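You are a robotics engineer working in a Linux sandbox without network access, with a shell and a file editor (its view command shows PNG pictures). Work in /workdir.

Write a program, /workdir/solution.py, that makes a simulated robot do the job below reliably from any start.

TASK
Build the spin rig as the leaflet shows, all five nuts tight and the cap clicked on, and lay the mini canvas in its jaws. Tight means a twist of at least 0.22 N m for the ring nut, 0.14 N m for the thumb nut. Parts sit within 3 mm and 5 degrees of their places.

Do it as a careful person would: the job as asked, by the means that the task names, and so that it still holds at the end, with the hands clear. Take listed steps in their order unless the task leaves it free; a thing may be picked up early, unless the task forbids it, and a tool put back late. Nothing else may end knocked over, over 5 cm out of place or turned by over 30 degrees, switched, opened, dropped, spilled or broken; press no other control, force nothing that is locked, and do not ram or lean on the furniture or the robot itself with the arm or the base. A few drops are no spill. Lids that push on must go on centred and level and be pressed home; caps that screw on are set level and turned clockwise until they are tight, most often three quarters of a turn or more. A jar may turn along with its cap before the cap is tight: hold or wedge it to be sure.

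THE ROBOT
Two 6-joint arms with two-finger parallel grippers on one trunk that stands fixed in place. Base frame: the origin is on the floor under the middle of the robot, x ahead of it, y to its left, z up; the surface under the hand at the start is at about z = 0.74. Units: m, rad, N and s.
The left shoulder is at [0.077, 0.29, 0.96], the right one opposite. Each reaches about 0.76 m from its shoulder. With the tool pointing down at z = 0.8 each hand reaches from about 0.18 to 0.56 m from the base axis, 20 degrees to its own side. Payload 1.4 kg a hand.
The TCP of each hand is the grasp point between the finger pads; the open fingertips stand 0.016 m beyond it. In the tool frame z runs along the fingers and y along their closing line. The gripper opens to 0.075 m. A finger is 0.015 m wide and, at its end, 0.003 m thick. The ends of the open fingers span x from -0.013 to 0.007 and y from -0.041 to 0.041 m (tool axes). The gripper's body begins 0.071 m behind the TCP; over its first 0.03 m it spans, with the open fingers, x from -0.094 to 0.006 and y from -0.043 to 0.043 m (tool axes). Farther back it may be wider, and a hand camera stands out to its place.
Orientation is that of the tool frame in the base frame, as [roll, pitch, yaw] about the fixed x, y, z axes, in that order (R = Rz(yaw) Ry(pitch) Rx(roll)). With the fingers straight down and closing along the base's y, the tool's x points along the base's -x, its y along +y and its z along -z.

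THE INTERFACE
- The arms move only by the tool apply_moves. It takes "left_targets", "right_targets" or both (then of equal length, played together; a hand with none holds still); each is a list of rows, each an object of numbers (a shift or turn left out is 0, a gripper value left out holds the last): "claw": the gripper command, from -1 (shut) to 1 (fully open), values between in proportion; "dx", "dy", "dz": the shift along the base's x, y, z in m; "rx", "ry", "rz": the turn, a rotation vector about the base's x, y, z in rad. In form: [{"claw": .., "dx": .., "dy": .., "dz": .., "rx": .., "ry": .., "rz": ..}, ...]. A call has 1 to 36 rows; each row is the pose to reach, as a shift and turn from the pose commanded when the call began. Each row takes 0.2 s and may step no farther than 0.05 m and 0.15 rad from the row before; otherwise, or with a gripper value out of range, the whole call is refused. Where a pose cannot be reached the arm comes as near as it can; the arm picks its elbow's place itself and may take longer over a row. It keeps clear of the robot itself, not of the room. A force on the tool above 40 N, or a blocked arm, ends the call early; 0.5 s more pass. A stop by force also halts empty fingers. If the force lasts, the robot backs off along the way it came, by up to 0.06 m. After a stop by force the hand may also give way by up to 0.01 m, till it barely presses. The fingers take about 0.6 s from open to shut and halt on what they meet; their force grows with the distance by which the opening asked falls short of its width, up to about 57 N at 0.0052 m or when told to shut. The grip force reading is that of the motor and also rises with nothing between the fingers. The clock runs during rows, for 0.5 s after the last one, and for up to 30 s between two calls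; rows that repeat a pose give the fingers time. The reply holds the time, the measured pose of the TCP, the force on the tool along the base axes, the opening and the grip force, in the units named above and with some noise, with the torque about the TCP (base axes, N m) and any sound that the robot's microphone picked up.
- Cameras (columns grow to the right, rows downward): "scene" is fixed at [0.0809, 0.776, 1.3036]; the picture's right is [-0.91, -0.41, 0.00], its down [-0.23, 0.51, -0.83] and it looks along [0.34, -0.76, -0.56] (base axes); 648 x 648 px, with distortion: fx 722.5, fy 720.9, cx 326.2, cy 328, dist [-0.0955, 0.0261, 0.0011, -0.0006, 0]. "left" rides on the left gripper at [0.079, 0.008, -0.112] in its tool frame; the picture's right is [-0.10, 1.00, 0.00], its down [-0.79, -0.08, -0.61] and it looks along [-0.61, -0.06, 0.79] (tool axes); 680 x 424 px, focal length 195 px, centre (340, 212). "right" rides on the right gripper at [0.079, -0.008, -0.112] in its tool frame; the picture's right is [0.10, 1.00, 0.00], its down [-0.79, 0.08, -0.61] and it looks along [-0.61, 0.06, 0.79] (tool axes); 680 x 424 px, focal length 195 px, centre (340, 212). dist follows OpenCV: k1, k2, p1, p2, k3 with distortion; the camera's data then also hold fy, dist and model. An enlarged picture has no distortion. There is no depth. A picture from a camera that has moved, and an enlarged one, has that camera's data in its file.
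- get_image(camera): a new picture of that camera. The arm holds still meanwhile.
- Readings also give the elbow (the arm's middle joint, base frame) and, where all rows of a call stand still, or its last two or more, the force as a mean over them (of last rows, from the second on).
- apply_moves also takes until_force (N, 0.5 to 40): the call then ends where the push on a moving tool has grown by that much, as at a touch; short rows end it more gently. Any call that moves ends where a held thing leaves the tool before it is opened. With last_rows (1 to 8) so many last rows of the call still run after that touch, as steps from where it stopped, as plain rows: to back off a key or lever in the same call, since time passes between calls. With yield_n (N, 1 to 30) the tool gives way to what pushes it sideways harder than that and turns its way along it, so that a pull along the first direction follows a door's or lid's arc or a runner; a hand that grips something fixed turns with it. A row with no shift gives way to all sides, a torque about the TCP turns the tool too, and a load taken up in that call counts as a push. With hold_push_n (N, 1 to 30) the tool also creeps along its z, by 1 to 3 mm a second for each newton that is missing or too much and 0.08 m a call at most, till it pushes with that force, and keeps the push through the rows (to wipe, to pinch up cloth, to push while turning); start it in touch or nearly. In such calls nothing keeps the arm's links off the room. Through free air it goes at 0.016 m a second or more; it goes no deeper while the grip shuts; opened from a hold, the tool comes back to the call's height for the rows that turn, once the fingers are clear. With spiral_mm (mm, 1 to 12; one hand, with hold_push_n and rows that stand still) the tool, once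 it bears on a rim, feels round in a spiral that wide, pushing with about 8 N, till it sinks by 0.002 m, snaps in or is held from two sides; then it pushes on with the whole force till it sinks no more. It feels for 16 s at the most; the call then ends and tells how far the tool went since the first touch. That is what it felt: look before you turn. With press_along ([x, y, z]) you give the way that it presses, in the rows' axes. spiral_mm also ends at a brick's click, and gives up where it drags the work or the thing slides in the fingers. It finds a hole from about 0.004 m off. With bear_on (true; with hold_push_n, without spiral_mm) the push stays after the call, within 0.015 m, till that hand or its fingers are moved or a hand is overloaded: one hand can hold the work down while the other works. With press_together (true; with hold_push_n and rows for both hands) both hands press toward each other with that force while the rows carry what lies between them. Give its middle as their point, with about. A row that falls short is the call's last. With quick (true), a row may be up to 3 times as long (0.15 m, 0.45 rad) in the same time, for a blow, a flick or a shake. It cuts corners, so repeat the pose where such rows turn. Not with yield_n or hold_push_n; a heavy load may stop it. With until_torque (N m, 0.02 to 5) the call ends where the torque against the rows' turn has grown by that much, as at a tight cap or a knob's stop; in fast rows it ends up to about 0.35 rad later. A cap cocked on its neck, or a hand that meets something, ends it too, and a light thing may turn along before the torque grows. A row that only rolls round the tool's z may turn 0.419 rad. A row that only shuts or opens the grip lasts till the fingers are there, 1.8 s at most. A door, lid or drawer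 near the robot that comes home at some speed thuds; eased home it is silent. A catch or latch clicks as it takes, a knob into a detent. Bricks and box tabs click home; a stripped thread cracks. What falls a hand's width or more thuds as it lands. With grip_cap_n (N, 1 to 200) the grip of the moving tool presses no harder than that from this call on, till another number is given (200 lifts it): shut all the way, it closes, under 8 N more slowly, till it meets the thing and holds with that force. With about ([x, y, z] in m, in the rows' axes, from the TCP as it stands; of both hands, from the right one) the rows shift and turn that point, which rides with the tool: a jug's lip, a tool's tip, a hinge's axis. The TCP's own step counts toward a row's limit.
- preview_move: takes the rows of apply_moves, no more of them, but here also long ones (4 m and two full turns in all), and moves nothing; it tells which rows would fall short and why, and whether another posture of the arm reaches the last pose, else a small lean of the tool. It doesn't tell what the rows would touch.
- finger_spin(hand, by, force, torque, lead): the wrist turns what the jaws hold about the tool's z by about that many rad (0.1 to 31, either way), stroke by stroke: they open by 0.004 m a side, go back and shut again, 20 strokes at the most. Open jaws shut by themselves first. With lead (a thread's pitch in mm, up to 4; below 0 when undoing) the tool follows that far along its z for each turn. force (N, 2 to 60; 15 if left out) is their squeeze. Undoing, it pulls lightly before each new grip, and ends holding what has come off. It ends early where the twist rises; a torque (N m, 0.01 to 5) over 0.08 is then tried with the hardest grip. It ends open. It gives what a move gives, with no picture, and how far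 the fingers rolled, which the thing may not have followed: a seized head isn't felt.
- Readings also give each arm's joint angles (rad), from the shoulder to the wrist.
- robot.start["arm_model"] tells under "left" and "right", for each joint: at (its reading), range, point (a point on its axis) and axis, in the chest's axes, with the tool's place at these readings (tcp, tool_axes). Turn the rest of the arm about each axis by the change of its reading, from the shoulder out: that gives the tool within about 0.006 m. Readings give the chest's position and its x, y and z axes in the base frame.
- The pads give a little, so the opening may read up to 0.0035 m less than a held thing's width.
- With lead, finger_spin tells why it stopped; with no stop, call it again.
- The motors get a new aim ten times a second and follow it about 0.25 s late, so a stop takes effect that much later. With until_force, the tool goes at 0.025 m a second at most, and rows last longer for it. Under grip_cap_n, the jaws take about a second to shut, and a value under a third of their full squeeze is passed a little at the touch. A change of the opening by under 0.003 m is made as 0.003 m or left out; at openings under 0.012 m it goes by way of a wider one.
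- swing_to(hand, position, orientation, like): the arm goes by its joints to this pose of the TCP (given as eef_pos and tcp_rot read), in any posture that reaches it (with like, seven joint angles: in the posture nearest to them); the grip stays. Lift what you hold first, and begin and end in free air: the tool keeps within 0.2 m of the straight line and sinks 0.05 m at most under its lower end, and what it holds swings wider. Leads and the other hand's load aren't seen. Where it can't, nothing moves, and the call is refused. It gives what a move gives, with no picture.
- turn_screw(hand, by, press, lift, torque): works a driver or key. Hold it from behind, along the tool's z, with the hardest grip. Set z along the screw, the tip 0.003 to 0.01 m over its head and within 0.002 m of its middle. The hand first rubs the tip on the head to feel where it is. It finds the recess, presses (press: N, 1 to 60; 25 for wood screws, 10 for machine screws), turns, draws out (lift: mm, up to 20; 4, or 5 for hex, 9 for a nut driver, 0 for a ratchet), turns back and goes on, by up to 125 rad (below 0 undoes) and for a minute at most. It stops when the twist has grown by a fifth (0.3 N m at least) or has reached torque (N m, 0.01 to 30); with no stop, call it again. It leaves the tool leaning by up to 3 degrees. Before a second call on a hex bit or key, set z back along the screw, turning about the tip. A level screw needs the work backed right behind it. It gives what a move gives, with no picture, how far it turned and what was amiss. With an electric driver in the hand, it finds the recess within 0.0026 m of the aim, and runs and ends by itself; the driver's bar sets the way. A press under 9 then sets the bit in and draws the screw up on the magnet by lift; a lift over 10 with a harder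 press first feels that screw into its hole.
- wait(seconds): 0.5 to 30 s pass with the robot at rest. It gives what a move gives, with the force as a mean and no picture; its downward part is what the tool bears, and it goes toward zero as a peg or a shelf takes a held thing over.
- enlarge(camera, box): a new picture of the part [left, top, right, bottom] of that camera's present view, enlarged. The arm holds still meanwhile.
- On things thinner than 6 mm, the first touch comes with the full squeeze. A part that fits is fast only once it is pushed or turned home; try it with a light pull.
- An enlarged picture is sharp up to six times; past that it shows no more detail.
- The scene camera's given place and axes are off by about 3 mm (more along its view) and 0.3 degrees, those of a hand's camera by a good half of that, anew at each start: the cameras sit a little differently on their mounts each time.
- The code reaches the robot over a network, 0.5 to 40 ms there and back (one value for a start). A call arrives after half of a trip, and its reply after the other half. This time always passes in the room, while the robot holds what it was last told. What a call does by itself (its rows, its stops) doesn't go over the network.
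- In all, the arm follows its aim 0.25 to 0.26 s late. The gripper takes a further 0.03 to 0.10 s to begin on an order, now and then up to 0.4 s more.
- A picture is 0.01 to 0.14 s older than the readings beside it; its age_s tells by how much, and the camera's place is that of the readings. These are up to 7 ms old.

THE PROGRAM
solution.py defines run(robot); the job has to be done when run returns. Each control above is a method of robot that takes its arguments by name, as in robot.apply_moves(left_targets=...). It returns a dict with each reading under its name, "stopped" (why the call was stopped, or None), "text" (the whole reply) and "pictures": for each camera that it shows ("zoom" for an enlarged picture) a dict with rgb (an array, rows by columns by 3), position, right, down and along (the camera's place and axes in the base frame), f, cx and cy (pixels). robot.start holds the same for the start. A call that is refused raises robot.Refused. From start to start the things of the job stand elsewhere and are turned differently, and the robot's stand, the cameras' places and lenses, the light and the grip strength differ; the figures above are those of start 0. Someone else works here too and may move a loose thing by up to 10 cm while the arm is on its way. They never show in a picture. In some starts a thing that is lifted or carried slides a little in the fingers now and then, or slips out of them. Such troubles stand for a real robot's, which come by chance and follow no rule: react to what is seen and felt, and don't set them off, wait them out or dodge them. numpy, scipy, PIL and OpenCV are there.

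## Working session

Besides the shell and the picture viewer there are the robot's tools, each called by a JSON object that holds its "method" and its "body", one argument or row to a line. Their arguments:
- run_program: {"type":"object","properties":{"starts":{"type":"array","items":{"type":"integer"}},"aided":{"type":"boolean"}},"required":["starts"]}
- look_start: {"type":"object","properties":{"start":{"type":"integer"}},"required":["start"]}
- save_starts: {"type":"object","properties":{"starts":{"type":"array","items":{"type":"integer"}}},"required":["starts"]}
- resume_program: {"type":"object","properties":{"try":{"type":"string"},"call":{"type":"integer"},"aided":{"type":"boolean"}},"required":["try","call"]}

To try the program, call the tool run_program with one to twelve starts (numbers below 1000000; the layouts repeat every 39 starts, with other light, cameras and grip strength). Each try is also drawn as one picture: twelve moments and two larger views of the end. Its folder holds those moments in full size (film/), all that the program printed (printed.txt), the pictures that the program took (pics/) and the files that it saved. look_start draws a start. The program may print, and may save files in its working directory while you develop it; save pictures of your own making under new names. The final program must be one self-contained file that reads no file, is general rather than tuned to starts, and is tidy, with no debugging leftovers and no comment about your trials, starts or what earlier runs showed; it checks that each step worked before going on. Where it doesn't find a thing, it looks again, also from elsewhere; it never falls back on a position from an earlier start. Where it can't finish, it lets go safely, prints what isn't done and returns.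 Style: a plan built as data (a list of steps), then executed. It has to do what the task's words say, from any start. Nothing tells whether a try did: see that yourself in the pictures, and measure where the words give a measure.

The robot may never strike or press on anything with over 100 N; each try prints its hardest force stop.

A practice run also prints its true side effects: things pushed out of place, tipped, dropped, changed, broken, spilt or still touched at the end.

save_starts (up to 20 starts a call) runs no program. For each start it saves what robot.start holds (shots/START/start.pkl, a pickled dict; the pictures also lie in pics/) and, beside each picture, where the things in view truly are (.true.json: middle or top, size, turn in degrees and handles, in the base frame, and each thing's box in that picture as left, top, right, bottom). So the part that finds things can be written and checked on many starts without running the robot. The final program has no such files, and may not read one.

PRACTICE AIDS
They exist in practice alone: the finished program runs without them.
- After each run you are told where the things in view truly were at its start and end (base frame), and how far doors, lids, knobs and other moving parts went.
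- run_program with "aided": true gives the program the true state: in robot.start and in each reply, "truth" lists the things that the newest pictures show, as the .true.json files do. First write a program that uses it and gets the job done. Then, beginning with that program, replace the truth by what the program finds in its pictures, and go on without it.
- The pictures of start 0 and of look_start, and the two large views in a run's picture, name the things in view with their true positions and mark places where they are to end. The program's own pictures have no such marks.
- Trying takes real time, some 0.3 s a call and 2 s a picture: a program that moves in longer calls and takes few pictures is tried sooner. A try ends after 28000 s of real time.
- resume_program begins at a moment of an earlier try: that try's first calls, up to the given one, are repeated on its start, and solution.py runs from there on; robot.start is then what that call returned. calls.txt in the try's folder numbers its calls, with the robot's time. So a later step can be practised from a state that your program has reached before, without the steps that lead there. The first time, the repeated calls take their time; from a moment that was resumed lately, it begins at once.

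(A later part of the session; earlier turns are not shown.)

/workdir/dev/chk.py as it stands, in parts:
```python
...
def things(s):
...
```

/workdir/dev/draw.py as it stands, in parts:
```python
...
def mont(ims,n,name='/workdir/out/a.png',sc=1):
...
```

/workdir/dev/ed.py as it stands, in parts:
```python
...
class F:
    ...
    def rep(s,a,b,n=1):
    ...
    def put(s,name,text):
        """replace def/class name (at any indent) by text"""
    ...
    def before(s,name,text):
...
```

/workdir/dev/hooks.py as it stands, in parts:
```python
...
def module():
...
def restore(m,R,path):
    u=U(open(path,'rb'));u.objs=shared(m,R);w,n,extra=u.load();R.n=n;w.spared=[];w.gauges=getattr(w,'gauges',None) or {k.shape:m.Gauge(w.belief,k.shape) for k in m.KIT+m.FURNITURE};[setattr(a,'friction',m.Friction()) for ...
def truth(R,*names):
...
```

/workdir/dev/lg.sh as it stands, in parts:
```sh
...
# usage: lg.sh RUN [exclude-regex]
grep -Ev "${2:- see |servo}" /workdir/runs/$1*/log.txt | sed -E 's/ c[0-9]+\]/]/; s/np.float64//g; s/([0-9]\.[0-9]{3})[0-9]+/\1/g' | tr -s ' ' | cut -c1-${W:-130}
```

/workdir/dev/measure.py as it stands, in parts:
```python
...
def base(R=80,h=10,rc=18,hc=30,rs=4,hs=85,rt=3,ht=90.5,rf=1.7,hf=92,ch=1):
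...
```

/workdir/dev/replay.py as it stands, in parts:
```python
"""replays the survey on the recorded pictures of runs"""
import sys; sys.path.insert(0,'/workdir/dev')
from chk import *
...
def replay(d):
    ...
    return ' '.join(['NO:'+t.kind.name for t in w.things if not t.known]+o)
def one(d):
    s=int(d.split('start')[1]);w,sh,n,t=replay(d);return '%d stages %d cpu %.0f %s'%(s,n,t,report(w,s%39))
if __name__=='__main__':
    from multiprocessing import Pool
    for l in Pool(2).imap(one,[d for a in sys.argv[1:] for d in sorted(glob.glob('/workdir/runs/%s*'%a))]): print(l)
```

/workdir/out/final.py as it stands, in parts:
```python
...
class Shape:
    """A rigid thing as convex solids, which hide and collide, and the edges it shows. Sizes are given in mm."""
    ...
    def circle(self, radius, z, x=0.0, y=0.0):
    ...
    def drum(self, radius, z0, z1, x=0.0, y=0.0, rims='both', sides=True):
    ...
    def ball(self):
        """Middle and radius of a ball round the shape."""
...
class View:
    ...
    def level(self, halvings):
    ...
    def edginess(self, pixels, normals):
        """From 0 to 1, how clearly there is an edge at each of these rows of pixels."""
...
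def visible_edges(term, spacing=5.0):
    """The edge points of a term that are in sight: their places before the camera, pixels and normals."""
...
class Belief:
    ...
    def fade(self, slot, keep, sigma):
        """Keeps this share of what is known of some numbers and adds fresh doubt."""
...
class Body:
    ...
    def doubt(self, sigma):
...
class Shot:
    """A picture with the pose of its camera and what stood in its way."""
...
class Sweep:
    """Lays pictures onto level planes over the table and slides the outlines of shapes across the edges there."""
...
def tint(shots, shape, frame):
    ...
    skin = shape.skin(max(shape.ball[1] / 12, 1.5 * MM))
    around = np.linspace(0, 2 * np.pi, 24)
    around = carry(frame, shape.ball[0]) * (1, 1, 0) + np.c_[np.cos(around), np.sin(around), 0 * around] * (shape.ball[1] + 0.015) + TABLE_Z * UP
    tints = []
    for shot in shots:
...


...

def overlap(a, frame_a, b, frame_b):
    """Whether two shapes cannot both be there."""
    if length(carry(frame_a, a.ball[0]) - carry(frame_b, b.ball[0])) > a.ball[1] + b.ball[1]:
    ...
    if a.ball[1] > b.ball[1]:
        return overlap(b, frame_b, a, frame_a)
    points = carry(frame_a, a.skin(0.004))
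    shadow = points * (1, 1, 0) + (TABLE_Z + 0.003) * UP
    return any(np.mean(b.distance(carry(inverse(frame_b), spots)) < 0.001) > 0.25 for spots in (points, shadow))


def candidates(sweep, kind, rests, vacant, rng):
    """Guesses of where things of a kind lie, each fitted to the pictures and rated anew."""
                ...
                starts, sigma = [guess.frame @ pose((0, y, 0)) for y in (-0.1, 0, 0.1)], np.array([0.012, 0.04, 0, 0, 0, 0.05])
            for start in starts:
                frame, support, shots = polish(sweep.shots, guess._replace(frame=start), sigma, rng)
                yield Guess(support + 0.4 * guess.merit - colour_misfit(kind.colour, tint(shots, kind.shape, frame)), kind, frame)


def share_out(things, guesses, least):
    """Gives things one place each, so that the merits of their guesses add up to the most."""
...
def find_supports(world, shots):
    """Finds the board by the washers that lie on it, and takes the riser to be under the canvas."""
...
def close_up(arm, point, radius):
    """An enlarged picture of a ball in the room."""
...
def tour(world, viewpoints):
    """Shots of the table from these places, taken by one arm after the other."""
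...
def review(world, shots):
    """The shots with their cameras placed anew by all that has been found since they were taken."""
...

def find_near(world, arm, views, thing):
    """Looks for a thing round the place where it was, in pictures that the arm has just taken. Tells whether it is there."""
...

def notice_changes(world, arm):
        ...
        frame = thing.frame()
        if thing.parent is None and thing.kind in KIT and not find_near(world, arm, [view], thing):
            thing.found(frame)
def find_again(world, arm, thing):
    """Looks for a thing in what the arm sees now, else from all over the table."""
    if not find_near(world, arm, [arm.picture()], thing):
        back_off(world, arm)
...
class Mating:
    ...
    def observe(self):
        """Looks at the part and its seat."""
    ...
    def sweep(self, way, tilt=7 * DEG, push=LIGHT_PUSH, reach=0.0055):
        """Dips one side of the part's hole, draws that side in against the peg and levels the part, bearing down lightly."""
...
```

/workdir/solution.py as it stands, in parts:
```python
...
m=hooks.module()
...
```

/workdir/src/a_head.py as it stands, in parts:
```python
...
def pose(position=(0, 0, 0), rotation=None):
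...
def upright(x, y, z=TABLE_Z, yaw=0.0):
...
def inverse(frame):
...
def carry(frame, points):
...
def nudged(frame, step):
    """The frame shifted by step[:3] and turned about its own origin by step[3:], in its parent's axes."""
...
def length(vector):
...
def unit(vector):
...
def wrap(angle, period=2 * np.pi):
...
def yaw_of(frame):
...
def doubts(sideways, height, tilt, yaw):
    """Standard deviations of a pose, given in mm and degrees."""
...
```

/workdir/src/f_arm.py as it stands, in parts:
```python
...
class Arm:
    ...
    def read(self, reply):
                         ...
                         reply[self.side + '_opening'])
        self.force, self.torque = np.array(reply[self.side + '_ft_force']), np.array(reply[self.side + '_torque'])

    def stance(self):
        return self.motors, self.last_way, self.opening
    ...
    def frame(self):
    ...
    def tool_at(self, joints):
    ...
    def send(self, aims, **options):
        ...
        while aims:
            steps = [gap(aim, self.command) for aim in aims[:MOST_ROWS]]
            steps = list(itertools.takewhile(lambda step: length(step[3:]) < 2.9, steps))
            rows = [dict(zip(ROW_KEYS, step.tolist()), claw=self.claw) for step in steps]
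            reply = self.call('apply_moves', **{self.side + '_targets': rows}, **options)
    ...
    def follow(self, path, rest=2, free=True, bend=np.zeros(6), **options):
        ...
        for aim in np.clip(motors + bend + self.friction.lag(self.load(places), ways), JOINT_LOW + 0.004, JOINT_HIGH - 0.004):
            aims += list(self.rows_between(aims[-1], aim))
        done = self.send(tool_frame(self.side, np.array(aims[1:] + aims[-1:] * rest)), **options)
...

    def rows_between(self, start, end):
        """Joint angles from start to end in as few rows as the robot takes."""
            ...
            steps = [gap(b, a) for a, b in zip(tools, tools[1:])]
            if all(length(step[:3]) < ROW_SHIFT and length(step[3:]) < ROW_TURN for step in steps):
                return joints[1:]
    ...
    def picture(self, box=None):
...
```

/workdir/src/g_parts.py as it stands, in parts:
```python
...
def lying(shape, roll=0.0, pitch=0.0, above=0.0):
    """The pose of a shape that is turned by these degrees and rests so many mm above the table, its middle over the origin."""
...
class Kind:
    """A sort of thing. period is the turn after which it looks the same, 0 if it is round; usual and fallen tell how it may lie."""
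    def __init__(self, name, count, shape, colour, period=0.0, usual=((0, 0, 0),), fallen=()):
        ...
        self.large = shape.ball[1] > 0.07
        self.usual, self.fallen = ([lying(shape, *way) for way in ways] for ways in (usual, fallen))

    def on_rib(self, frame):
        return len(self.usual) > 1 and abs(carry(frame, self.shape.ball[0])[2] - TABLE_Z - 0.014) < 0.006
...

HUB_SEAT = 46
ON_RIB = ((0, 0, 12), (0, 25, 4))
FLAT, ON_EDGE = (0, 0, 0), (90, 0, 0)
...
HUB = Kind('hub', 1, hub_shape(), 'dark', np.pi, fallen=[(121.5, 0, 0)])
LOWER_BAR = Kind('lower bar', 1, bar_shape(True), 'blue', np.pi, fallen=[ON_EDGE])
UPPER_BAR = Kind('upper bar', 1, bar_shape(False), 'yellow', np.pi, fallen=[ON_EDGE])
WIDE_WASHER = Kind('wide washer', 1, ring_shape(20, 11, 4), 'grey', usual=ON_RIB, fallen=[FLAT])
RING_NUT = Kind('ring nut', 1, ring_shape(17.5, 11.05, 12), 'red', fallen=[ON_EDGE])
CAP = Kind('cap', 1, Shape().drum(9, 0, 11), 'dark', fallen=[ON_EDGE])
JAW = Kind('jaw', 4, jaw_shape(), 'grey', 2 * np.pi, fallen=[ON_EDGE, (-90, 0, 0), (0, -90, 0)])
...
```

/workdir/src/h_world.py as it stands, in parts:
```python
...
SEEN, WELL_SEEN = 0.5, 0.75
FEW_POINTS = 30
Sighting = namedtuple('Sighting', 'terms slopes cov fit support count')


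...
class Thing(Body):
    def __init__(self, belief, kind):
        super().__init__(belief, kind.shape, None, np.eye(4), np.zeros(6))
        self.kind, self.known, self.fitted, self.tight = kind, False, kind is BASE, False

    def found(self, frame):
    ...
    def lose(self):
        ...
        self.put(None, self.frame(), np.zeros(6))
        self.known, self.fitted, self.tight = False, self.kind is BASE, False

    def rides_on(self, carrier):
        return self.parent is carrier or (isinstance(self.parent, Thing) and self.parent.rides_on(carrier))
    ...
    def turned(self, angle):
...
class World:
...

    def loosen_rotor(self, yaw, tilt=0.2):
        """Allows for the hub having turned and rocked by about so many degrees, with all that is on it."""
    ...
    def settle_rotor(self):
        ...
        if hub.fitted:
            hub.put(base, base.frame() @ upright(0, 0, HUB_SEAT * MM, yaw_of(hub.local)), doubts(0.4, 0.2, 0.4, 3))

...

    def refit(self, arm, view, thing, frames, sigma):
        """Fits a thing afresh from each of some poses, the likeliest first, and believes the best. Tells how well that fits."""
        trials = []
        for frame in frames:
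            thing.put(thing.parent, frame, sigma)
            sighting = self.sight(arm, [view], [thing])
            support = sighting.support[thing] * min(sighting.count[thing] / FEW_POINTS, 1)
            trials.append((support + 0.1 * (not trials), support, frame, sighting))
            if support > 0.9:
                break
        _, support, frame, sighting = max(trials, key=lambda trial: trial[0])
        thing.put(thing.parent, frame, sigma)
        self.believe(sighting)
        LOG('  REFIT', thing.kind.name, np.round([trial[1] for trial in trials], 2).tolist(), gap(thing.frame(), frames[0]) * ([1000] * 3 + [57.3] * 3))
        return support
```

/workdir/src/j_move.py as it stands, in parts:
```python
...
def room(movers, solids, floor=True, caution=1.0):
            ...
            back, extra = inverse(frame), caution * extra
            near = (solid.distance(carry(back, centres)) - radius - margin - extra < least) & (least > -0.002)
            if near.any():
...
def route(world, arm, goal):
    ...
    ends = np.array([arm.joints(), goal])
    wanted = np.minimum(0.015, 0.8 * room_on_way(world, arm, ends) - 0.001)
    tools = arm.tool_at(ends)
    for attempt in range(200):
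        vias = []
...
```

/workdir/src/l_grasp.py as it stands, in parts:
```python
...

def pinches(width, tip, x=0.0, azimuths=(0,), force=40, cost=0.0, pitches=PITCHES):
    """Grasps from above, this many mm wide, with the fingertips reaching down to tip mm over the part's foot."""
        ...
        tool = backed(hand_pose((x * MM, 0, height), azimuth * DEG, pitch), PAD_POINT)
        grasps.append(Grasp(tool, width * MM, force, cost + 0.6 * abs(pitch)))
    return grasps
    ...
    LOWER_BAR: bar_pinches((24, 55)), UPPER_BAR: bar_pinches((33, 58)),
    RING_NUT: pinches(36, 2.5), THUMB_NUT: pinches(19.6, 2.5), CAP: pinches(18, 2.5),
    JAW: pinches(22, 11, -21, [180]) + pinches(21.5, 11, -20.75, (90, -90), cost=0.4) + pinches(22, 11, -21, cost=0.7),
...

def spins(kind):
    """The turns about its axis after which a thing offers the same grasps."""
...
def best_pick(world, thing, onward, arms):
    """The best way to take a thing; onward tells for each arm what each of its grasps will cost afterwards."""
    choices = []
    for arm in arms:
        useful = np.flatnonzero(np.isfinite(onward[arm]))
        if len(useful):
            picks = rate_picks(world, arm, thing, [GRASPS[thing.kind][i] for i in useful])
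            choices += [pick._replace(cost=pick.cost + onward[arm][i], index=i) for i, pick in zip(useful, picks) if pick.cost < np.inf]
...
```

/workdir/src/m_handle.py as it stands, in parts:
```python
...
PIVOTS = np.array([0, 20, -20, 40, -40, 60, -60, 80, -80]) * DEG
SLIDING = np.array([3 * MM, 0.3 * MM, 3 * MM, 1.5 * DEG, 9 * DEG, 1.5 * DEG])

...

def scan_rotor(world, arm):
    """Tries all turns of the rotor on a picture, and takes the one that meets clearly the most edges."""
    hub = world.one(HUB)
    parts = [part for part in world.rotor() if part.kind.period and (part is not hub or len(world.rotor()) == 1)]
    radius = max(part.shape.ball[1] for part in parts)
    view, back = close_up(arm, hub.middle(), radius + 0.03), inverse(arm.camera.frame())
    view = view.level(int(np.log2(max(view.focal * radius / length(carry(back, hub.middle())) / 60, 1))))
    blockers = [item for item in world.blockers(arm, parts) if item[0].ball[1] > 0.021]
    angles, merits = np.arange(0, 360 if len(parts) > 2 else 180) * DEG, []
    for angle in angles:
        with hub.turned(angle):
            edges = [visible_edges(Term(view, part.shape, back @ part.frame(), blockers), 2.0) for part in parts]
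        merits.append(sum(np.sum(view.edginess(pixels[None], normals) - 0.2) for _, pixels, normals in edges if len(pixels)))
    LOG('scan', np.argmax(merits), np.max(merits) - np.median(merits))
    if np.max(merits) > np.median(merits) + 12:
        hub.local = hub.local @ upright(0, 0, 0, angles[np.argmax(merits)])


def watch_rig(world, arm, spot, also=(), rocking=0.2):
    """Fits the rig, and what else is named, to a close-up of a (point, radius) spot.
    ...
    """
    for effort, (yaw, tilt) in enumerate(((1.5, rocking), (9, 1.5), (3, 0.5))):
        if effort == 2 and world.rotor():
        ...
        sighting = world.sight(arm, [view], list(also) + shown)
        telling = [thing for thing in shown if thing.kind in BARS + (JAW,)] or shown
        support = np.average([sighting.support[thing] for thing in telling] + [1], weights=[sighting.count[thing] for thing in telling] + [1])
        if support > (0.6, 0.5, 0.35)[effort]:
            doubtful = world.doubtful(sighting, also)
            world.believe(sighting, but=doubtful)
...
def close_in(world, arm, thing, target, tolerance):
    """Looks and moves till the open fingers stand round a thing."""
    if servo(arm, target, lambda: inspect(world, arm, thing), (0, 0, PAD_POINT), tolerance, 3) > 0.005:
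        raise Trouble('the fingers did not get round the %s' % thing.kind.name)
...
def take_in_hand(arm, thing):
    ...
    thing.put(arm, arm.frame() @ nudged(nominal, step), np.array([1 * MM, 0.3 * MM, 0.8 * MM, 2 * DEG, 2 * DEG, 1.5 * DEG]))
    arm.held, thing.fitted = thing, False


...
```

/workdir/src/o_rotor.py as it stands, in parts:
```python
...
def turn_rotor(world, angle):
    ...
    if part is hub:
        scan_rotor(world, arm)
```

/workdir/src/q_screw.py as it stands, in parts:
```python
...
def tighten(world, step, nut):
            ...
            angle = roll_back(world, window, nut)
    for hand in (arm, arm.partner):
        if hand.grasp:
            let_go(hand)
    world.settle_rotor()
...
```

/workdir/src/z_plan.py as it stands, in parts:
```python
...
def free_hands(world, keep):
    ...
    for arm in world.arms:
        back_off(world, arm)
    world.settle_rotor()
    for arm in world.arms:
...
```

```bash
cd /workdir; for s in 1 2 4 5 7 8; do echo "start $s"; grep -E "pressed" runs/056_start$s/log.txt | sed -E 's/\[([0-9]+) [0-9]+s c[0-9]+\] +pressed/\1/; s/ +/ /g; s/\[ /[/g' | cut -c1-100 | head -8; done
```

```text
start 1
527 6 [0.1 -1.4 -1.1 -0.6 -0. 0.1] [0.8 0.8 9.1] 
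528 12 [-0.2 -1.9 -2.7 -0.8 -0. 0.1] [1.6 -2.2 14.7] snap
start 2
560 6 [4.1 3.7 -1.7 0.6 -0.5 -0. ] [-5.4 -6.3 7.7] 
561 12 [4.2 3.8 -6.1 0.4 -0.4 -0. ] [0. -0.8 13.9] 
562 18 [3.3 2.5 -11. 0. -0.1 0. ] [-0.9 0.3 20.5] 
563 24 [2.1 1.4 -18.6 -0.5 0.4 0.1] [1.4 2.8 26.5] 
564 30 [0.8 1.2 -20.7 -0.7 0.6 0.2] [-2.7 -2. 32.1] 
565 36 [4.1 5.2 -10.6 0.8 -0.7 0.1] [-2.1 -2. 2.3] 
636 6 [-5.7 -5.8 -3.4 -1.4 1.4 0.2] [-0.8 0.1 9.7] 
637 12 [-8.3 -8.7 -8. -2. 2. 0.3] [-2.3 -0.5 14.5] 
start 4
515 6 [-0.5 1.5 -0.5 0.2 0.2 0.2] [-3.1 -1.6 8. ] 
516 12 [-0.6 1.1 -1.5 0.2 0.2 0.1] [-1.2 -1.9 14.5] 
517 18 [-4.1 -1.7 -7.9 -0.5 1. 0.1] [-1.4 -0.1 18.4] 
518 24 [-7.5 -3.8 -12.6 -1.1 1.8 0.1] [1.1 0.5 2.7] 
586 6 [-0.8 -0. 2.2 0.4 0.4 -0. ] [0.7 1.2 9.5] 
587 12 [-1.5 0.3 1.3 0.4 0.6 -0.2] [1.4 -0.3 15.3] 
588 18 [-2. -0. 0.1 0.4 0.8 -0.2] [1.5 -0.5 21.9] 
589 24 [-3.6 -1.4 -2.1 0.1 1.2 -0.2] [-0.1 0.4 28.3] 
start 5
512 6 [2.1 -0.9 -0.8 -0.5 -0.6 0. ] [-4.6 4.8 7.2] 
513 12 [0.4 0.6 -2.9 -0.2 -0.1 -0. ] [-1.6 1.2 14.9] 
514 18 [-8.4 7.2 -17.3 1.7 2.1 -0. ] [0.5 1.7 18.7] 
515 24 [-12.4 9.2 -26.6 2.4 3.2 0.1] [1.8 -2.1 24.2] 
516 30 [-14.8 10. -33.3 2.7 4. 0.4] [0.1 -0.6 32.5] 
517 36 [-11.3 7.3 -23.5 1.6 2.7 0.6] [-2.2 2.9 -0.7] 
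574 6 [2.2 1.6 -4.1 0.2 -0.6 0.1] [-2.1 -1. 8.1] 
575 12 [2. 1.4 -5.3 0.1 -0.5 0.1] [-3.5 -0.6 13.8] 
start 7
669 6 [-0.6 -0.7 -2.4 -0.1 0.1 -0.1] [-1.6 0.8 6.4] 
670 12 [-0.9 -0.7 -4.2 -0.1 0.2 -0. ] [-0.2 1. 13.7] snap
start 8
574 6 [-4.2 -4.1 -0.7 -1.2 0.9 0.3] [-3.2 -2.9 9.8] 
575 12 [-8. -3.8 -5.2 -1.7 1.6 0.7] [-2.5 -3. 15.6] snap
```

```bash
cd /workdir; python dev/l.py 056_start7 368 392 1 | cut -c1-150;  python dev/l.py 056_start5 760 800 2 | cut -c1-190 | head -40
```

```text
368 bar:0.92/232:0.1 miss [0.4 1.1 24.4 0.2 0.1 0] b[0.3 -0.1 -0.2]t0
369 swept [0.1 1.7 21.3 0.1 0 0.2]
370 sank 21.4 [-0.5 1. 20.6 0.1 0.1 0.1]
371 bar:0.97/227:0.0 miss [-0.4 0.6 20.6 0.3 0.5 -0.1] b[1.3 0.4 -0.1]t0
372 sank 7.0 [-0.6 0.4 6.4 0.3 0.4 -0.1]
373 bar:1.00/166:0.6 miss [-0.9 0.8 6.3 0.1 0.2 0.1] b[0.5 0.6 -0.4]t0
374 sank 0.4 [-0.9 0.5 4.7 0 0 0.1]
375 bar:0.98/163:0.4 miss [-1. 0.8 4.9 0.1 0.2 0.1] b[0.4 0.7 0.2]t1
376 wagged [-0.5 1. 5.2 0.2 0.1 0.6]
377 sank 0.4 [-0.6 0.9 4.6 0.2 0.1 0.4]
378 bar:1.00/166:0.3 miss [-1.1 1. 4.4 0.6 0.7 -1.7] b[-0.6 0.9 -0.2]t1
379 wagged [-0.4 1.9 4. 0.2 0 -0.2]
380 sank 0.4 [-0.2 1.4 4.2 0.1 0 0.1]
381 bar:0.98/166:0.1 miss [-0.1 1.3 4.8 -0.1 0.2 0.5] b[-0.6 0.4 0.1]t2
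382 wagged [0.2 2.1 5. 0.1 0 0.6]
383 sank 0.4 [-0.5 0.8 5.2 0.1 -0.1 0.1]
384 bar:1.00/168:0.0 miss [-1.2 1. 4.8 0.2 0 -2.3] b[-0.7 0.1 0.2]t2
385 wagged [-1. 1.1 4.9 0.3 0.3 -0.6]
387 bar:1.00/166:0.0 miss [-0.2 1.4 8.5 -0.1 0 -0.7] b[-1.6 0.4 -0.1]t2
389 bar:0.99/164:0.0 miss [-0.3 1.5 7.6 0.1 0.1 0.1] b[-1.5 0.6 0]t1
391 bar:0.98/167:0.0 miss [-0.5 1.4 9.4 0.2 0.3 0] b[-1.5 0.5 -0.1]t1

760 swept [-4. 3.8 6.3 -0.1 -0.3 1.1]
761 sank 0.4 [-4.1 3. 4.8 -0.3 0 1.]
762 jaw:0.79/284:0.1 bar:0.34/122:3.7 RIG? 0 0.59
763 jaw:0.78/288:0.2 bar:0.17/123:1.2 RIG? 1 0.48
764 scan 183 166.02
765 jaw:0.80/271:0.1 bar:0.39/120:4.5 miss [182.4 32. 0.3 -5. 1.6 -177.8] b[-1.6 6. 7.2]t2
770 sank -2.0 [-3. 6.1 0.5 1. 0.6 -0.1]
771 jaw:0.75/269:0.6 bar:0.91/159:4.7 RF[.82,.8,.81,.38,.45,.58,.28,.59,.3] [-.2 1.4 -1. .1 .5 -.3] miss [0.8 -1.5 3.7 1. 2.9 3.] b[-0.4 -4.3 3.4]t2
772 swept [1.3 -1.4 2.2 0.1 -0.1 0]
773 sank -2.0 [0.2 0.2 1.3 0.1 -0.1 0]
774 jaw:0.71/272:0.2 bar:0.92/145:2.0 RF[.78,.76,.71,.46,.83,.6,.26,.62,.35] [-.1 .3 -.1 .6 . -.1] miss [-0.2 -1.4 2.1 0.7 0.1 2.2] b[-0.4 -4.1 3.6]t1
777 jaw:0.75/268:1.4 bar:0.89/166:1.3 SITS jaw [-0.7 0 0.1 -0.1 -0.2 1.3] STEP 18 screw on (thumb nut) direct 0.89 0.0 approach thumb nut right cost 0.90 0
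779 bar:0.89/171:0.6 bar:0.73/130:0.6
780 nut:0.73/111:0.7 RF[.74] [.8 .4 . -. -. .]
784 nut:0.83/122:1.4 servo [0.4 1.5 -0.1] tilt 0.3
786 nut:0.69/138:1.2 RF[.72] [-.8 1.2 . -. -. -.] servo [0.1 1.2 -0.4] tilt 0.2
787 shut 18.9 of 19.6
789 nut:0.84/88:0.3 in hand [-0.6 0.1 0.2 0 1.8 0] place cost 0.31
792 bar:0.76/156:2.9 bar:0.63/145:3.0
793 nut:0.95/61:0.4 jaw:0.77/322:1.5 miss [3.7 1.2 26.7 1.1 -0.5 -0.1] b[5. -21.1 18.2]t0
795 nut:0.90/60:0.2 jaw:0.76/306:0.3 miss [-0.1 -0.6 12.3 0.5 -0.7 -0.3] b[1.6 -22.6 4.]t0
797 nut:0.95/59:0.1 jaw:0.78/305:0.3 miss [-0.2 -0.4 13.7 0.2 0 -0.2] b[1.7 -22.2 5.5]t0
798 sank 6.9 [-0.5 -1.2 6.4 -0.1 0 -0.1]
799 nut:0.90/58:0.1 jaw:0.74/305:1.2 miss [0.9 -1.1 6.3 -0.2 1.2 0.4] b[3.3 -22.9 -2.]t0
800 sank 4.0 [-0.1 -0.9 4.2 -0.1 0.1 0]
```

```bash
cd /workdir; cp -r src src_056; python - <<'E'
import sys; sys.path.insert(0,'dev')
from ed import F
F('g_parts').rep("CAP = Kind('cap', 1, Shape().drum(9, 0, 11), 'dark', fallen=[ON_EDGE])","CAP = Kind('cap', 1, Shape().drum(9, 0, 9).drum(4, 9, 11, rims='none', sides=False), 'dark', fallen=[ON_EDGE])")
F('dev/replay.py').rep("def one(d):\n","""def one(d):
    so=m.share_out;L=[]
    def so2(things,guesses,least):
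        so(things,guesses,least)
        for t in things:
            if t.known:
                g=[g for g in guesses if g.kind is t.kind];own=[x.merit for x in g if np.allclose(x.frame,t.frame())][0]
                oth=[x.merit for x in g if all(length(x.frame[:2,3]-u.frame()[:2,3])>0.03 for u in things if u.known)]
                if own<1.0 or oth and not t.kind.large: L.append('%s %.2f'%(t.kind.name,own)+('/%.2f'%max(oth) if oth else ''))
    m.share_out=so2
    try: return one_(d)+' | '+', '.join(L)
    finally: m.share_out=so
def one_(d):
""")
E
ls runs | sed 's/_start.*//' | uniq -c | tail -5 | tr '\n' ' '; ls -d runs/05[3-5]* | tr '\n' ' '; time python dev/replay.py 056
```

```text
      1 052       1 053       1 054       8 055       8 056 runs/053_start0 runs/054_start0 runs/055_start1 runs/055_start2 runs/055_start3 runs/055_start4 runs/055_start5 runs/055_start6 runs/055_start7 runs/055_start8 1 stages 1 cpu 30 t@521,459 t@385,583 t@186,482 t@262,586 cap@212,87 | upper bar 0.92, leaflet stand 0.94, hub 0.96, thumb nut 0.89
2 stages 1 cpu 39 t@470,383 t@390,476 t@446,274 t@338,470 cap@433,-118 | lower bar 0.91, leaflet stand 0.87, jaw 0.91, upper bar 0.98, hub 0.87, thumb nut 0.99
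3 stages 3 cpu 54 NO:upper bar ring=ring nut(-7,-3,-1) t@476,256 t@257,479 t@191,144 thumb=upper cross bar(0,-0,-5) cap@467,-85 | lower bar 0.93, jaw 0.92, splash sleeve 0.99, leaflet stand 0.98, jaw 0.98, thumb nut 1.25/0.75, thumb nut 1.20/0.75, thumb nut 1.16/0.75, thumb nut 0.88/0.75
4 stages 1 cpu 32 t@356,79 t@502,83 t@422,120 t@543,123 cap@364,-186 | canvas 0.99, leaflet stand 0.87, jaw 0.90, jaw 0.92, splash sleeve 0.92
5 stages 1 cpu 38 t@525,307 t@394,373 t@351,-17 t@286,359 cap@536,33 | lower bar 0.93, upper bar 0.87, splash sleeve 1.00, leaflet stand 0.86, bush 0.97, thumb nut 0.96, cap 0.84
6 stages 1 cpu 36 t@274,292 t@377,473 t@536,323 t@183,255 cap@396,-210 | upper bar 0.86, leaflet stand 0.96, jaw 1.00, jaw 0.94, thumb nut 0.97
7 stages 1 cpu 30 jaw=canvas jaw(3,5,0) t@290,385 t@504,52 t@215,159 t@515,14 cap@224,-109 | upper bar 0.96, leaflet stand 0.92, jaw 0.93
8 stages 1 cpu 35 t@374,474 t@468,250 t@325,232 t@262,450 cap@535,75 | upper bar 0.96, leaflet stand 0.85, hub 0.90
real	2m36.947s
user	4m52.261s
sys	0m2.127s
```

```bash
cd /workdir; cat dev/chk.py; cat > /tmp/b.py <<'E'
import sys; sys.path.insert(0,'/workdir/dev')
from replay import *
from draw import mont
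cand=m.candidates
def c2(sweep,kind,*a):
    g=sorted(cand(sweep,kind,*a),key=lambda g:-g.merit)
    if kind in (UPPER_BAR,CAP): print(len(sweep.shots),kind.name,[(round(x.merit,2),*np.round(x.frame[:2,3]*1000).astype(int).tolist(),int(yaw_of(x.frame)/DEG)) for x in g[:3]])
    return g
m.candidates=c2
w,sh,n,t=replay('/workdir/runs/056_start3')
print([(u['name'],u['centre'],u['yaw']) for u in things(3) if 'upper' in u['name']])
ims=[]
for s in m.review(w,sh[:12]):
    im=s.view.rgb[:,:,::-1].copy()
    for t in w.things:
        if t.known:
            for p in visible_edges(Term(s.view,t.shape,inverse(s.camera)@t.frame(),[]),6)[1]: cv2.circle(im,tuple(np.round(p*16).astype(int)),12,(0,0,255),-1,cv2.LINE_AA,4)
    ims.append(im)
mont([ims[i] for i in (3,4,9,10)],2,sc=1)
E
python /tmp/b.py; grep -n -m3 -E "NEAR|STEP 1 " runs/056_start3/log.txt
```

```text
"""survey result against the saved truth"""
import sys,re,glob,json; sys.path.insert(0,'/workdir/dev')
from off import *
def things(s):
    seen={}
    for f in glob.glob(f'/workdir/shots/{s}/pics/000_*.true.json'):
        for t in json.load(open(f))['things']: seen[(t['name'],tuple(t['centre']))]=t
    return list(seen.values())
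def at_step(d,i): return re.search(r'\[(\d+) [^\]]*\] STEP %d '%i,open(d+'/log.txt').read())[1]
def report(w,s):
    TT=things(s);o=[]
    for t in w.things:
        n=t.kind.name.split()[0]
        if not t.known: o.append('NO:'+n);continue
        if t.kind in FURNITURE: continue
        p=t.middle();u=min(TT,key=lambda u:np.linalg.norm(p[:2]-u['centre'][:2]));e=(p-u['centre'])*1000
        if length(e[:2])>25: o.append('%s@%.0f,%.0f'%(n,*p[:2]*1000))
        elif length(e)>5 or t.kind.name.split()[-1] not in u['name']: o.append('%s=%s(%.0f,%.0f,%.0f)'%(n,u['name'],*e))
    return ' '.join(o)
if __name__=='__main__':
  for d in sorted(glob.glob('/workdir/runs/%s_start*'%sys.argv[1])):
    s=int(d.split('start')[1]);w,_=state(d.split('/')[-1]+'/state_%s.pkl'%at_step(d,1));print(s,report(w,s))
12 upper bar [(np.float64(0.49), 548, 193, 99), (np.float64(0.35), 292, 352, 12), (np.float64(0.35), 261, 345, 12)]
12 upper bar [(np.float64(0.51), 541, 196, 103), (np.float64(0.39), 286, 350, 12), (np.float64(0.36), 561, 76, 102)]
12 upper bar [(np.float64(0.67), 246, 377, 13), (np.float64(0.62), 289, 388, 13), (np.float64(0.53), 556, 190, 100)]
12 upper bar [(np.float64(0.65), 245, 377, 13), (np.float64(0.63), 289, 387, 13), (np.float64(0.52), 556, 189, 100)]
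12 cap [(np.float64(1.01), 467, -85, 0), (np.float64(0.61), 268, 381, 0), (np.float64(0.52), 257, 479, 0)]
20 upper bar [(np.float64(0.7), 246, 377, 13), (np.float64(0.61), 289, 388, 13), (np.float64(0.43), 551, 188, 105)]
20 upper bar [(np.float64(0.7), 246, 377, 13), (np.float64(0.63), 289, 387, 13), (np.float64(0.58), 216, -114, -78)]
28 upper bar [(np.float64(0.7), 288, 387, 13), (np.float64(0.69), 248, 378, 13), (np.float64(0.41), 366, 406, 13)]
28 upper bar [(np.float64(0.7), 248, 378, 13), (np.float64(0.7), 288, 387, 13), (np.float64(0.56), 196, -24, -77)]
[('upper cross bar', [0.271, 0.378, 0.753], 12.0)]
60:[66 195s c52] STEP 1 make room for column
```

View /workdir/out/a.png

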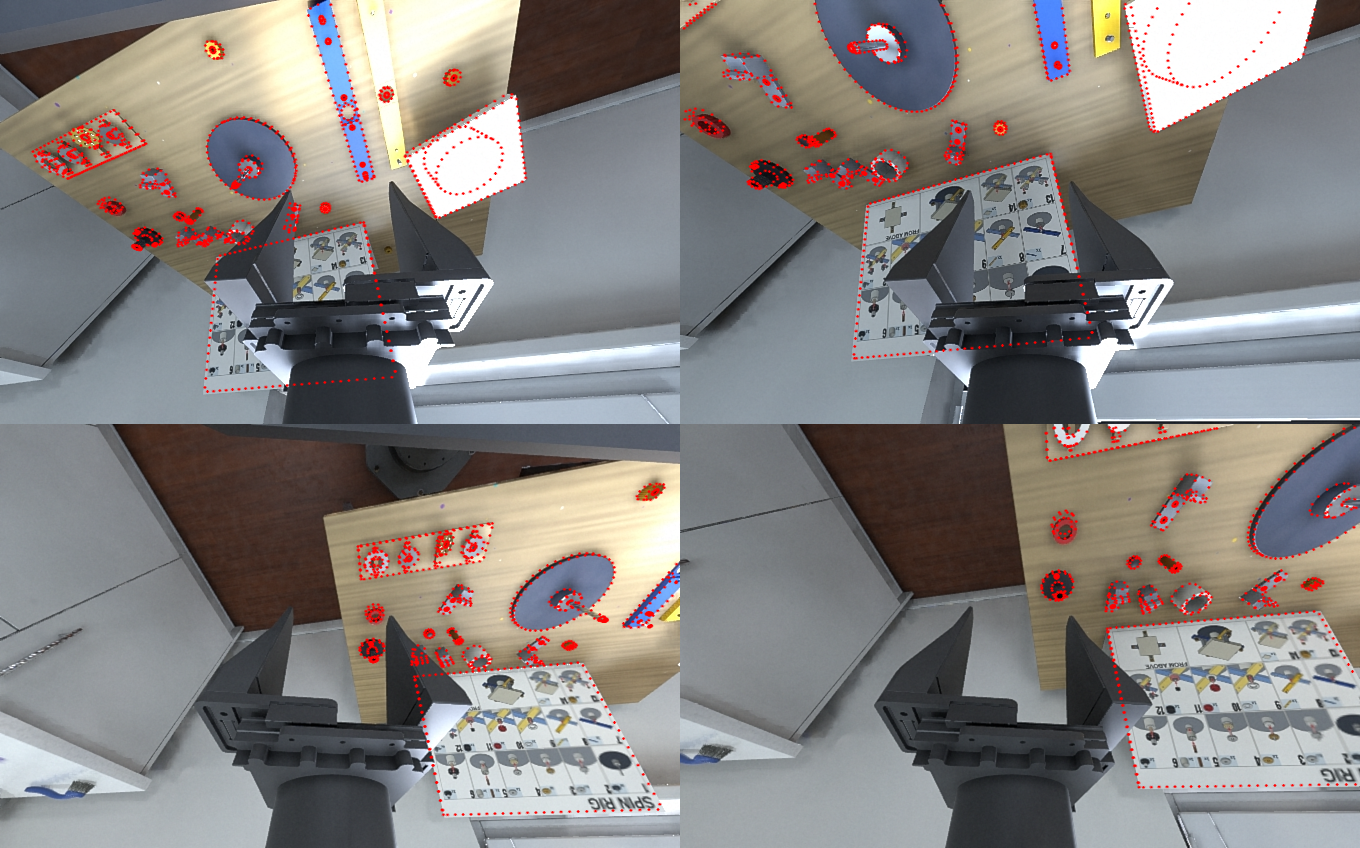

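```bash
cd /workdir; python - <<'E'
import sys; sys.path.insert(0,'dev')
from ed import F
# ---- arm
f=F('f_arm')
f.before('Friction','''
def steps_from(start, aims):
    """Poses as shifts and turns from start. A turn goes on growing past half a circle."""
    last = np.zeros(3)
    for aim in aims:
        step = gap(aim, start)
        if length(step[3:] - last) > np.pi:
            step[3:] -= 2 * np.pi * unit(step[3:])
        last = step[3:]
        yield step
''')
f.rep('''            steps = [gap(aim, self.command) for aim in aims[:MOST_ROWS]]
            steps = list(itertools.takewhile(lambda step: length(step[3:]) < 2.9, steps))
''','''            steps = itertools.takewhile(lambda step: length(step[3:]) < 4, steps_from(self.command, aims[:MOST_ROWS]))
''')
f.rep("aims += list(self.rows_between(aims[-1], aim))","aims += list(self.rows_between(aims[-1], aim, 3 if options.get('quick') else 1))")
f.rep("def rows_between(self, start, end):","def rows_between(self, start, end, haste):")
f.rep("length(step[:3]) < ROW_SHIFT and length(step[3:]) < ROW_TURN","length(step[:3]) < haste * ROW_SHIFT and length(step[3:]) < haste * ROW_TURN")
f.rep("        self.force, self.torque = np.array(reply[self.side + '_ft_force']), np.array(reply[self.side + '_torque'])\n",
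      "        self.force, self.torque = np.array(reply[self.side + '_ft_force']), np.array(reply[self.side + '_torque'])\n        self.clock = reply['time_s']\n")
# ---- parts
f=F('g_parts')
f.rep("'blue', np.pi, fallen=[ON_EDGE])","'blue', np.pi)").rep("'yellow', np.pi, fallen=[ON_EDGE])","'yellow', np.pi)")
f.rep("HUB_SEAT = 46\n","HUB_SEAT, PLATE_TOP = 46, 10\n")
# ---- world
f=F('h_world')
f.rep("FEW_POINTS = 30\n","FEW_POINTS = 30\nPLAY_ON_SEAT = {LOWER_BAR: doubts(0.15, 0.05, 0.05, 0.3), UPPER_BAR: doubts(0.15, 0.05, 0.05, 0.5), JAW: doubts(0.2, 0.1, 0.3, 1.1)}\n")
f.rep("self.kind, self.known, self.fitted, self.tight = kind, False, kind is BASE, False\n","self.kind, self.known, self.fitted = kind, False, kind is BASE\n        self.seat, self.screwed, self.tight = None, 0.0, False\n")
f.rep("        self.known, self.fitted, self.tight = False, self.kind is BASE, False\n","        self.known, self.fitted = False, self.kind is BASE\n")
f.before('rides_on','''
    def mount(self, carrier, seat, sigma):
        """Takes it to be a part of the rig, with this pose on its carrier."""
        self.put(carrier, carrier.frame() @ seat, sigma)
        self.known, self.fitted, self.seat = True, True, seat

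    def stir(self, sigma):
        """Allows for a fitted part having moved about its seat."""
        self.local = nudged(self.seat, 0.7 * gap(self.local, self.seat))
        self.belief.fade(self.slot, 0.7, sigma)

    def has_fallen(self):
        return self.frame()[2, 2] < 0.5
''')
f.put('loosen_rotor','''
    def loosen_rotor(self, yaw, tilt):
        """Allows for the hub having turned and rocked by about so many degrees, and for the play of what is on it."""
        for part in self.rotor():
            if part.kind is HUB:
                part.seat = upright(0, 0, HUB_SEAT * MM, yaw_of(part.local))
                part.stir(doubts(0.1 + 0.2 * tilt, 0.05 + 0.2 * tilt, tilt, yaw))
            elif part.kind is JAW or part.kind in BARS and not self.one(RING_NUT).tight:
                part.stir(PLAY_ON_SEAT[part.kind])
            elif part.kind is UPPER_BAR:
                part.doubt(doubts(0.03, 0, 0.02, 0.15))
''')
f.rep("hub.put(base, base.frame() @ upright(0, 0, HUB_SEAT * MM, yaw_of(hub.local)), doubts(0.4, 0.2, 0.4, 3))","hub.mount(base, upright(0, 0, HUB_SEAT * MM, yaw_of(hub.local)), doubts(0.4, 0.2, 0.5, 4))")
f.put('refit','''
    def refit(self, arm, view, thing, frames, sigma):
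        """Fits a thing as it is thought to lie, or afresh from one of some poses if that is clearly better. Tells how well it fits."""
        def trial():
            sighting = self.sight(arm, [view], [thing])
            return sighting.support[thing] * min(sighting.count[thing] / FEW_POINTS, 1), sighting, thing.local, self.belief.cov.copy()
        trials = [trial()]
        for frame in itertools.takewhile(lambda _: trials[-1][0] < 0.9, frames):
            thing.put(thing.parent, frame, sigma)
            trials.append(trial())
        best, needed = max(trials, key=lambda trial: trial[0]), np.interp(trials[0][0], (0.3, 0.9), (0.58, 0.97))
        support, sighting, thing.local, self.belief.cov = best if best[0] > needed else trials[0]
        self.believe(sighting)
        LOG('  REFIT' if best[0] > needed else '  kept', thing.kind.name, np.round([trial[0] for trial in trials], 2).tolist(), gap(thing.local, trials[0][2]) * ([1000] * 3 + [57.3] * 3))
        return support
''')
# ---- finding
f=F('i_find')
f.rep('''    around = np.linspace(0, 2 * np.pi, 24)
    around = carry(frame, shape.ball[0]) * (1, 1, 0) + np.c_[np.cos(around), np.sin(around), 0 * around] * (shape.ball[1] + 0.015) + TABLE_Z * UP
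''','''    angles, radii = np.linspace(0, 2 * np.pi, 48), shape.ball[1] + np.tile((0.015, 0.015, 0.09), 16)
    around = carry(frame, shape.ball[0]) * (1, 1, 0) + np.c_[radii * np.cos(angles), radii * np.sin(angles), np.full(48, TABLE_Z)]
''')
f.rep('''def overlap(a, frame_a, b, frame_b):
    """Whether two shapes cannot both be there."""''','''def overlap(a, frame_a, b, frame_b, floor=0.0):
    """Whether two shapes cannot both be there, on a floor that is this high above the table."""''')
f.rep("return overlap(b, frame_b, a, frame_a)","return overlap(b, frame_b, a, frame_a, floor)").rep("(TABLE_Z + 0.003) * UP\n    return any","(TABLE_Z + floor + 0.003) * UP\n    return any")
f.rep('''            for start in starts:
''','''            elif kind in BARS:
                starts = [guess.frame @ pose((x, 0, 0)) for x in (-0.025, -0.012, 0, 0.012, 0.025)]
            for start in starts:
''')
f.put('census','''
def census(world, shots, wanted, least, area=WHOLE_TABLE, fallen=False):
    """Looks in the shots for the wanted things, the large ones first, and takes the likeliest places for theirs.

    Fallen things may lie on their sides, and on the plate of the base.
    """
    def is_free(guess):
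        return not any(overlap(guess.kind.shape, guess.frame, other.shape, other.frame(), fallen * other.fitted * PLATE_TOP * MM) for other in there)
    for cell, large in ((0.006, True), (0.002, False)):
        sweep, guesses = Sweep(shots, cell, area), True
        on_plate = np.abs(np.linalg.norm(sweep.grid - world.one(BASE).frame()[:2, 3], axis=2) - 0.054) < 0.028
        while guesses:
            missing = [thing for thing in wanted if not thing.known and thing.kind.large == large]
            there = [thing for thing in world.things if thing.known and thing.kind is not BOARD]
            vacant, guesses = sweep.vacant(there), []
            for kind in dict.fromkeys(thing.kind for thing in missing):
                guesses += candidates(sweep, kind, kind.usual + kind.fallen * fallen, vacant, world.rng)
                if fallen and not large:
                    guesses += candidates(sweep, kind, kind.on_plate, vacant & on_plate, world.rng)
            guesses = [guess for guess in guesses if guess.merit > least and is_free(guess)]
            share_out(missing, guesses, least)
''')
F('g_parts').rep('''for ways in (usual, fallen))
''','''for ways in (usual, fallen))
        self.on_plate = [lying(shape, roll, pitch, PLATE_TOP) for roll, pitch, _ in {FLAT, *fallen}]
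''')
f=F('k_look')
f.put('survey','''
def survey(world, needed, least=0.68):
    """Looks over the table, from more and more places, till the needed things are found with at least this merit."""
    shots, wanted = [], [thing for thing in world.things if thing.kind not in (BOARD, RISER)]
    for stage, viewpoints in enumerate(VIEWPOINTS):
        shots += tour(world, viewpoints)
        if not world.one(STAND).known:
            census(world, shots, [thing for thing in wanted if thing.kind.large or thing.kind in (HUB, JAW, SLEEVE)], 0.85)
            shots = review(world, review(world, shots))
        census(world, shots, wanted, 0.8, fallen=stage > 0 or len(needed) == 1)
        if viewpoints is VIEWPOINTS[-1]:
            census(world, shots, needed, least, fallen=True)
        find_supports(world, shots)
        if all(thing.known for thing in needed):
            return
''')
f.put('find_near','''
def find_near(world, arm, view, thing):
    """Looks for a thing round the place where it was, in a picture that the arm has just taken. Tells whether it is there."""
    place, reach = thing.middle()[:2], 0.13 + 2 * thing.shape.ball[1]
    thing.lose()
    census(world, [Shot(world, arm, view)], [thing], 0.88, (place - reach, place + reach), fallen=True)
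    LOG('NEAR', thing.kind.name, thing.known, (thing.middle()[:2] - place) * 1000, thing.frame()[2, 2:])
    return thing.known
''')
f.rep("find_near(world, arm, [view], thing)","find_near(world, arm, view, thing)").rep("find_near(world, arm, [arm.picture()], thing)","find_near(world, arm, arm.picture(), thing)")
f.rep("        back_off(world, arm)\n        survey","        for hand in (arm, arm.partner):\n            back_off(world, hand)\n        survey")
# ---- moving
f=F('j_move')
f.rep("(least > -0.002)","(least > -0.02)")
f.rep("    wanted = np.minimum(0.015, 0.8 * room_on_way(world, arm, ends) - 0.001)\n    tools = arm.tool_at(ends)\n    for attempt in range(200):",
      "    rooms, tools = room_on_way(world, arm, ends), arm.tool_at(ends)\n    wanted = np.minimum(0.015, rooms - 0.2 * np.abs(rooms) - 0.001)\n    for attempt in range(0 if rooms[0] > -0.002 else 4, 200):")
# ---- handling
f=F('m_handle')
f.rep("SLIDING = np.array([3 * MM, 0.3 * MM, 3 * MM,","SLIDING = np.array([2 * MM, 0.3 * MM, 2.5 * MM,")
f.put('scan_rotor','''
def scan_rotor(world, arm):
    """Tries all turns of the rotor that look different on a picture, and takes the one that meets clearly the most edges."""
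    hub = world.one(HUB)
    parts = [part for part in world.rotor() if part.kind in BARS] or [hub]
    radius = parts[0].shape.ball[1]
    view, back = close_up(arm, hub.middle(), radius + 0.03), inverse(arm.camera.frame())
    view = view.level(int(np.log2(max(view.focal * radius / length(carry(back, hub.middle())) / 60, 1))))
    blockers = [item for item in world.blockers(arm, world.rotor()) if item[0].ball[1] > 0.021]
    angles, merits = np.arange(-90 / len(parts), 90 / len(parts)) * DEG, []
    for angle in angles:
        with hub.turned(angle):
            edges = [visible_edges(Term(view, part.shape, back @ part.frame(), blockers), 2.0) for part in parts]
        merits.append(sum(np.sum(view.edginess(pixels[None], normals) - 0.2) for _, pixels, normals in edges if len(pixels)))
    LOG('scan', angles[np.argmax(merits)] / DEG, np.max(merits) - np.median(merits))
    if np.max(merits) > np.median(merits) + 12:
        hub.local = hub.local @ upright(0, 0, 0, angles[np.argmax(merits)])
''')
f.rep("rocking=0.2):","rocking=0.35):").rep("((1.5, rocking), (9, 1.5), (3, 0.5))","((1.5, rocking), (9, 1.5), (3, 1.0))")
f.rep('''        telling = [thing for thing in shown if thing.kind in BARS + (JAW,)] or shown
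        support = np.average([sighting.support[thing] for thing in telling] + [1], weights=[sighting.count[thing] for thing in telling] + [1])
''','''        telling = [thing for thing in shown if thing.kind in BARS + (JAW,)] or shown
        weights = [sighting.count[thing] * (0.3 if thing.kind is JAW else 1) for thing in telling]
        support = np.average([sighting.support[thing] for thing in telling] + [1], weights=weights + [1])
''')
f.put('servo','''
def servo(arm, target, observe, point, tolerance):
    """Looks and moves till the tool is on the pose that target gives, as judged at a point in the tool's axes. Tells whether it is."""
    for allowed in tolerance * np.array([1, 1, 1.3, 1.7, 2.2, 3]):
        observe()
        miss = carry(target(), point) - carry(arm.frame(), point)
        tilt = length(gap(target(), arm.frame())[3:])
        LOG('  servo', miss * 1000, 'tilt %.1f' % (tilt / DEG))
        if length(miss[:2]) < allowed and abs(miss[2]) < 1.3 * allowed and tilt < 1.5 * DEG * allowed / tolerance:
            return True
        if length(miss) > 0.02:
            break
        glide(arm, target(), 0.008)
    return False
''')
f.rep("    if servo(arm, target, lambda: inspect(world, arm, thing), (0, 0, PAD_POINT), tolerance, 3) > 0.005:","    if not servo(arm, target, lambda: inspect(world, arm, thing), (0, 0, PAD_POINT), tolerance):")
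f.rep("    arm.held, thing.fitted = thing, False\n","    arm.held, thing.fitted, thing.screwed, thing.tight = thing, False, 0.0, False\n")
# ---- grasps
f=F('l_grasp')
f.rep("force=40, cost=0.0, pitches=PITCHES):","force=40, cost=0.0, pitches=PITCHES, pitch_cost=0.7):").rep("cost + 0.6 * abs(pitch)))","cost + pitch_cost * abs(pitch + 4 * DEG)))")
f.rep("CAP: pinches(18, 2.5),","CAP: pinches(18, 2.0, force=55, pitch_cost=2.5),")
f.rep('''def spins(kind):''','''def righting_grasps(kind, width, x, z):
    """Grasps of a fallen part at one of its points, across the axis about which it fell. The best come from toward its top."""
    grasps = []
    for frame in kind.fallen:
        point, heading = carry(frame, (x * MM, 0, z * MM)), np.arctan2(frame[1, 2], frame[0, 2]) / DEG
        for grasp in pinches(width, max(point[2] / MM - 7, 1.5), 0, (heading, heading + 180)):
            tool = inverse(frame) @ pose(point * (1, 1, 0)) @ grasp.tool
            pitch = wrap(np.arctan2(-tool[2, 0], -tool[2, 2]) - 10 * DEG, np.pi if kind in REVERSIBLE else 2 * np.pi)
            grasps.append(grasp._replace(tool=tool, cost=4 * max(abs(pitch) - 45 * DEG, 0)))
    return grasps


RIGHTING_GRASPS = {kind: righting_grasps(kind, *place) for kind, *place in (
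    (BUSH, 14, 0, 19), (SLEEVE, 46, 0, 17), (HUB, 21.2, 0, 26), (RING_NUT, 36, 0, 6), (THUMB_NUT, 19.6, 0, 5.5), (CAP, 18, 0, 5),
    (JAW, 21.7, -20.75, 19))}


def grasps_of(thing):
    return RIGHTING_GRASPS.get(thing.kind, []) if thing.has_fallen() else GRASPS[thing.kind]


def spins(kind):''')
f.rep('''        useful = np.flatnonzero(np.isfinite(onward[arm]))
        if len(useful):
            picks = rate_picks(world, arm, thing, [GRASPS[thing.kind][i] for i in useful])''','''        useful = np.flatnonzero(np.isfinite(onward[arm]))
        if len(useful) and len(onward[arm]) == len(grasps):
            picks = rate_picks(world, arm, thing, [grasps[i] for i in useful])''').rep("    choices = []\n    for arm in arms:","    choices, grasps = [], grasps_of(thing)\n    for arm in arms:")
E
python - <<'E'
import sys; sys.path.insert(0,'/workdir/dev')
import hooks,numpy as np
m=hooks.module()
for p in (0,30,-30):
    t=m.pinches(20,2,pitches=(p,))[0].tool;print(p,np.degrees(np.arctan2(-t[2,0],-t[2,2])))
for k,g in m.RIGHTING_GRASPS.items(): print(k.name,len(g),len(m.GRASPS[k]),np.round([x.cost for x in g[:20]],1))
E
```

```text
0 7.016709298534876e-15
30 29.999999999999996
-30 -29.999999999999986
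bush 20 10 [2.4 3.1 1.7 2.4 1.  1.7 0.3 1.2 0.7 0.3 2.4 3.1 1.7 2.4 1.  1.7 0.3 1.2 0.7 0.3]
splash sleeve 20 10 [2.4 3.1 1.7 2.4 1.  1.7 0.3 1.2 0.7 0.3 2.4 3.1 1.7 2.4 1.  1.7 0.3 1.2 0.7 0.3]
hub 20 10 [4.6 5.3 3.9 6.  3.2 6.7 2.5 7.3 7.8 8.2 6.  5.3 6.7 4.6 7.4 3.9 8.1 3.4 2.9 2.5]
ring nut 20 10 [2.4 3.1 1.7 2.4 1.  1.7 0.3 1.2 0.7 0.3 2.4 3.1 1.7 2.4 1.  1.7 0.3 1.2 0.7 0.3]
thumb nut 20 10 [2.4 3.1 1.7 2.4 1.  1.7 0.3 1.2 0.7 0.3 2.4 3.1 1.7 2.4 1.  1.7 0.3 1.2 0.7 0.3]
cap 20 10 [2.4 3.1 1.7 3.8 1.  4.5 0.3 5.1 5.6 6.  3.8 3.1 4.5 2.4 5.2 1.7 5.9 1.2 0.7 0.3]
jaw 60 40 [2.4 3.1 1.7 3.8 1.  4.5 0.3 5.1 5.6 6.  3.8 3.1 4.5 2.4 5.2 1.7 5.9 1.2 0.7 0.3]
```

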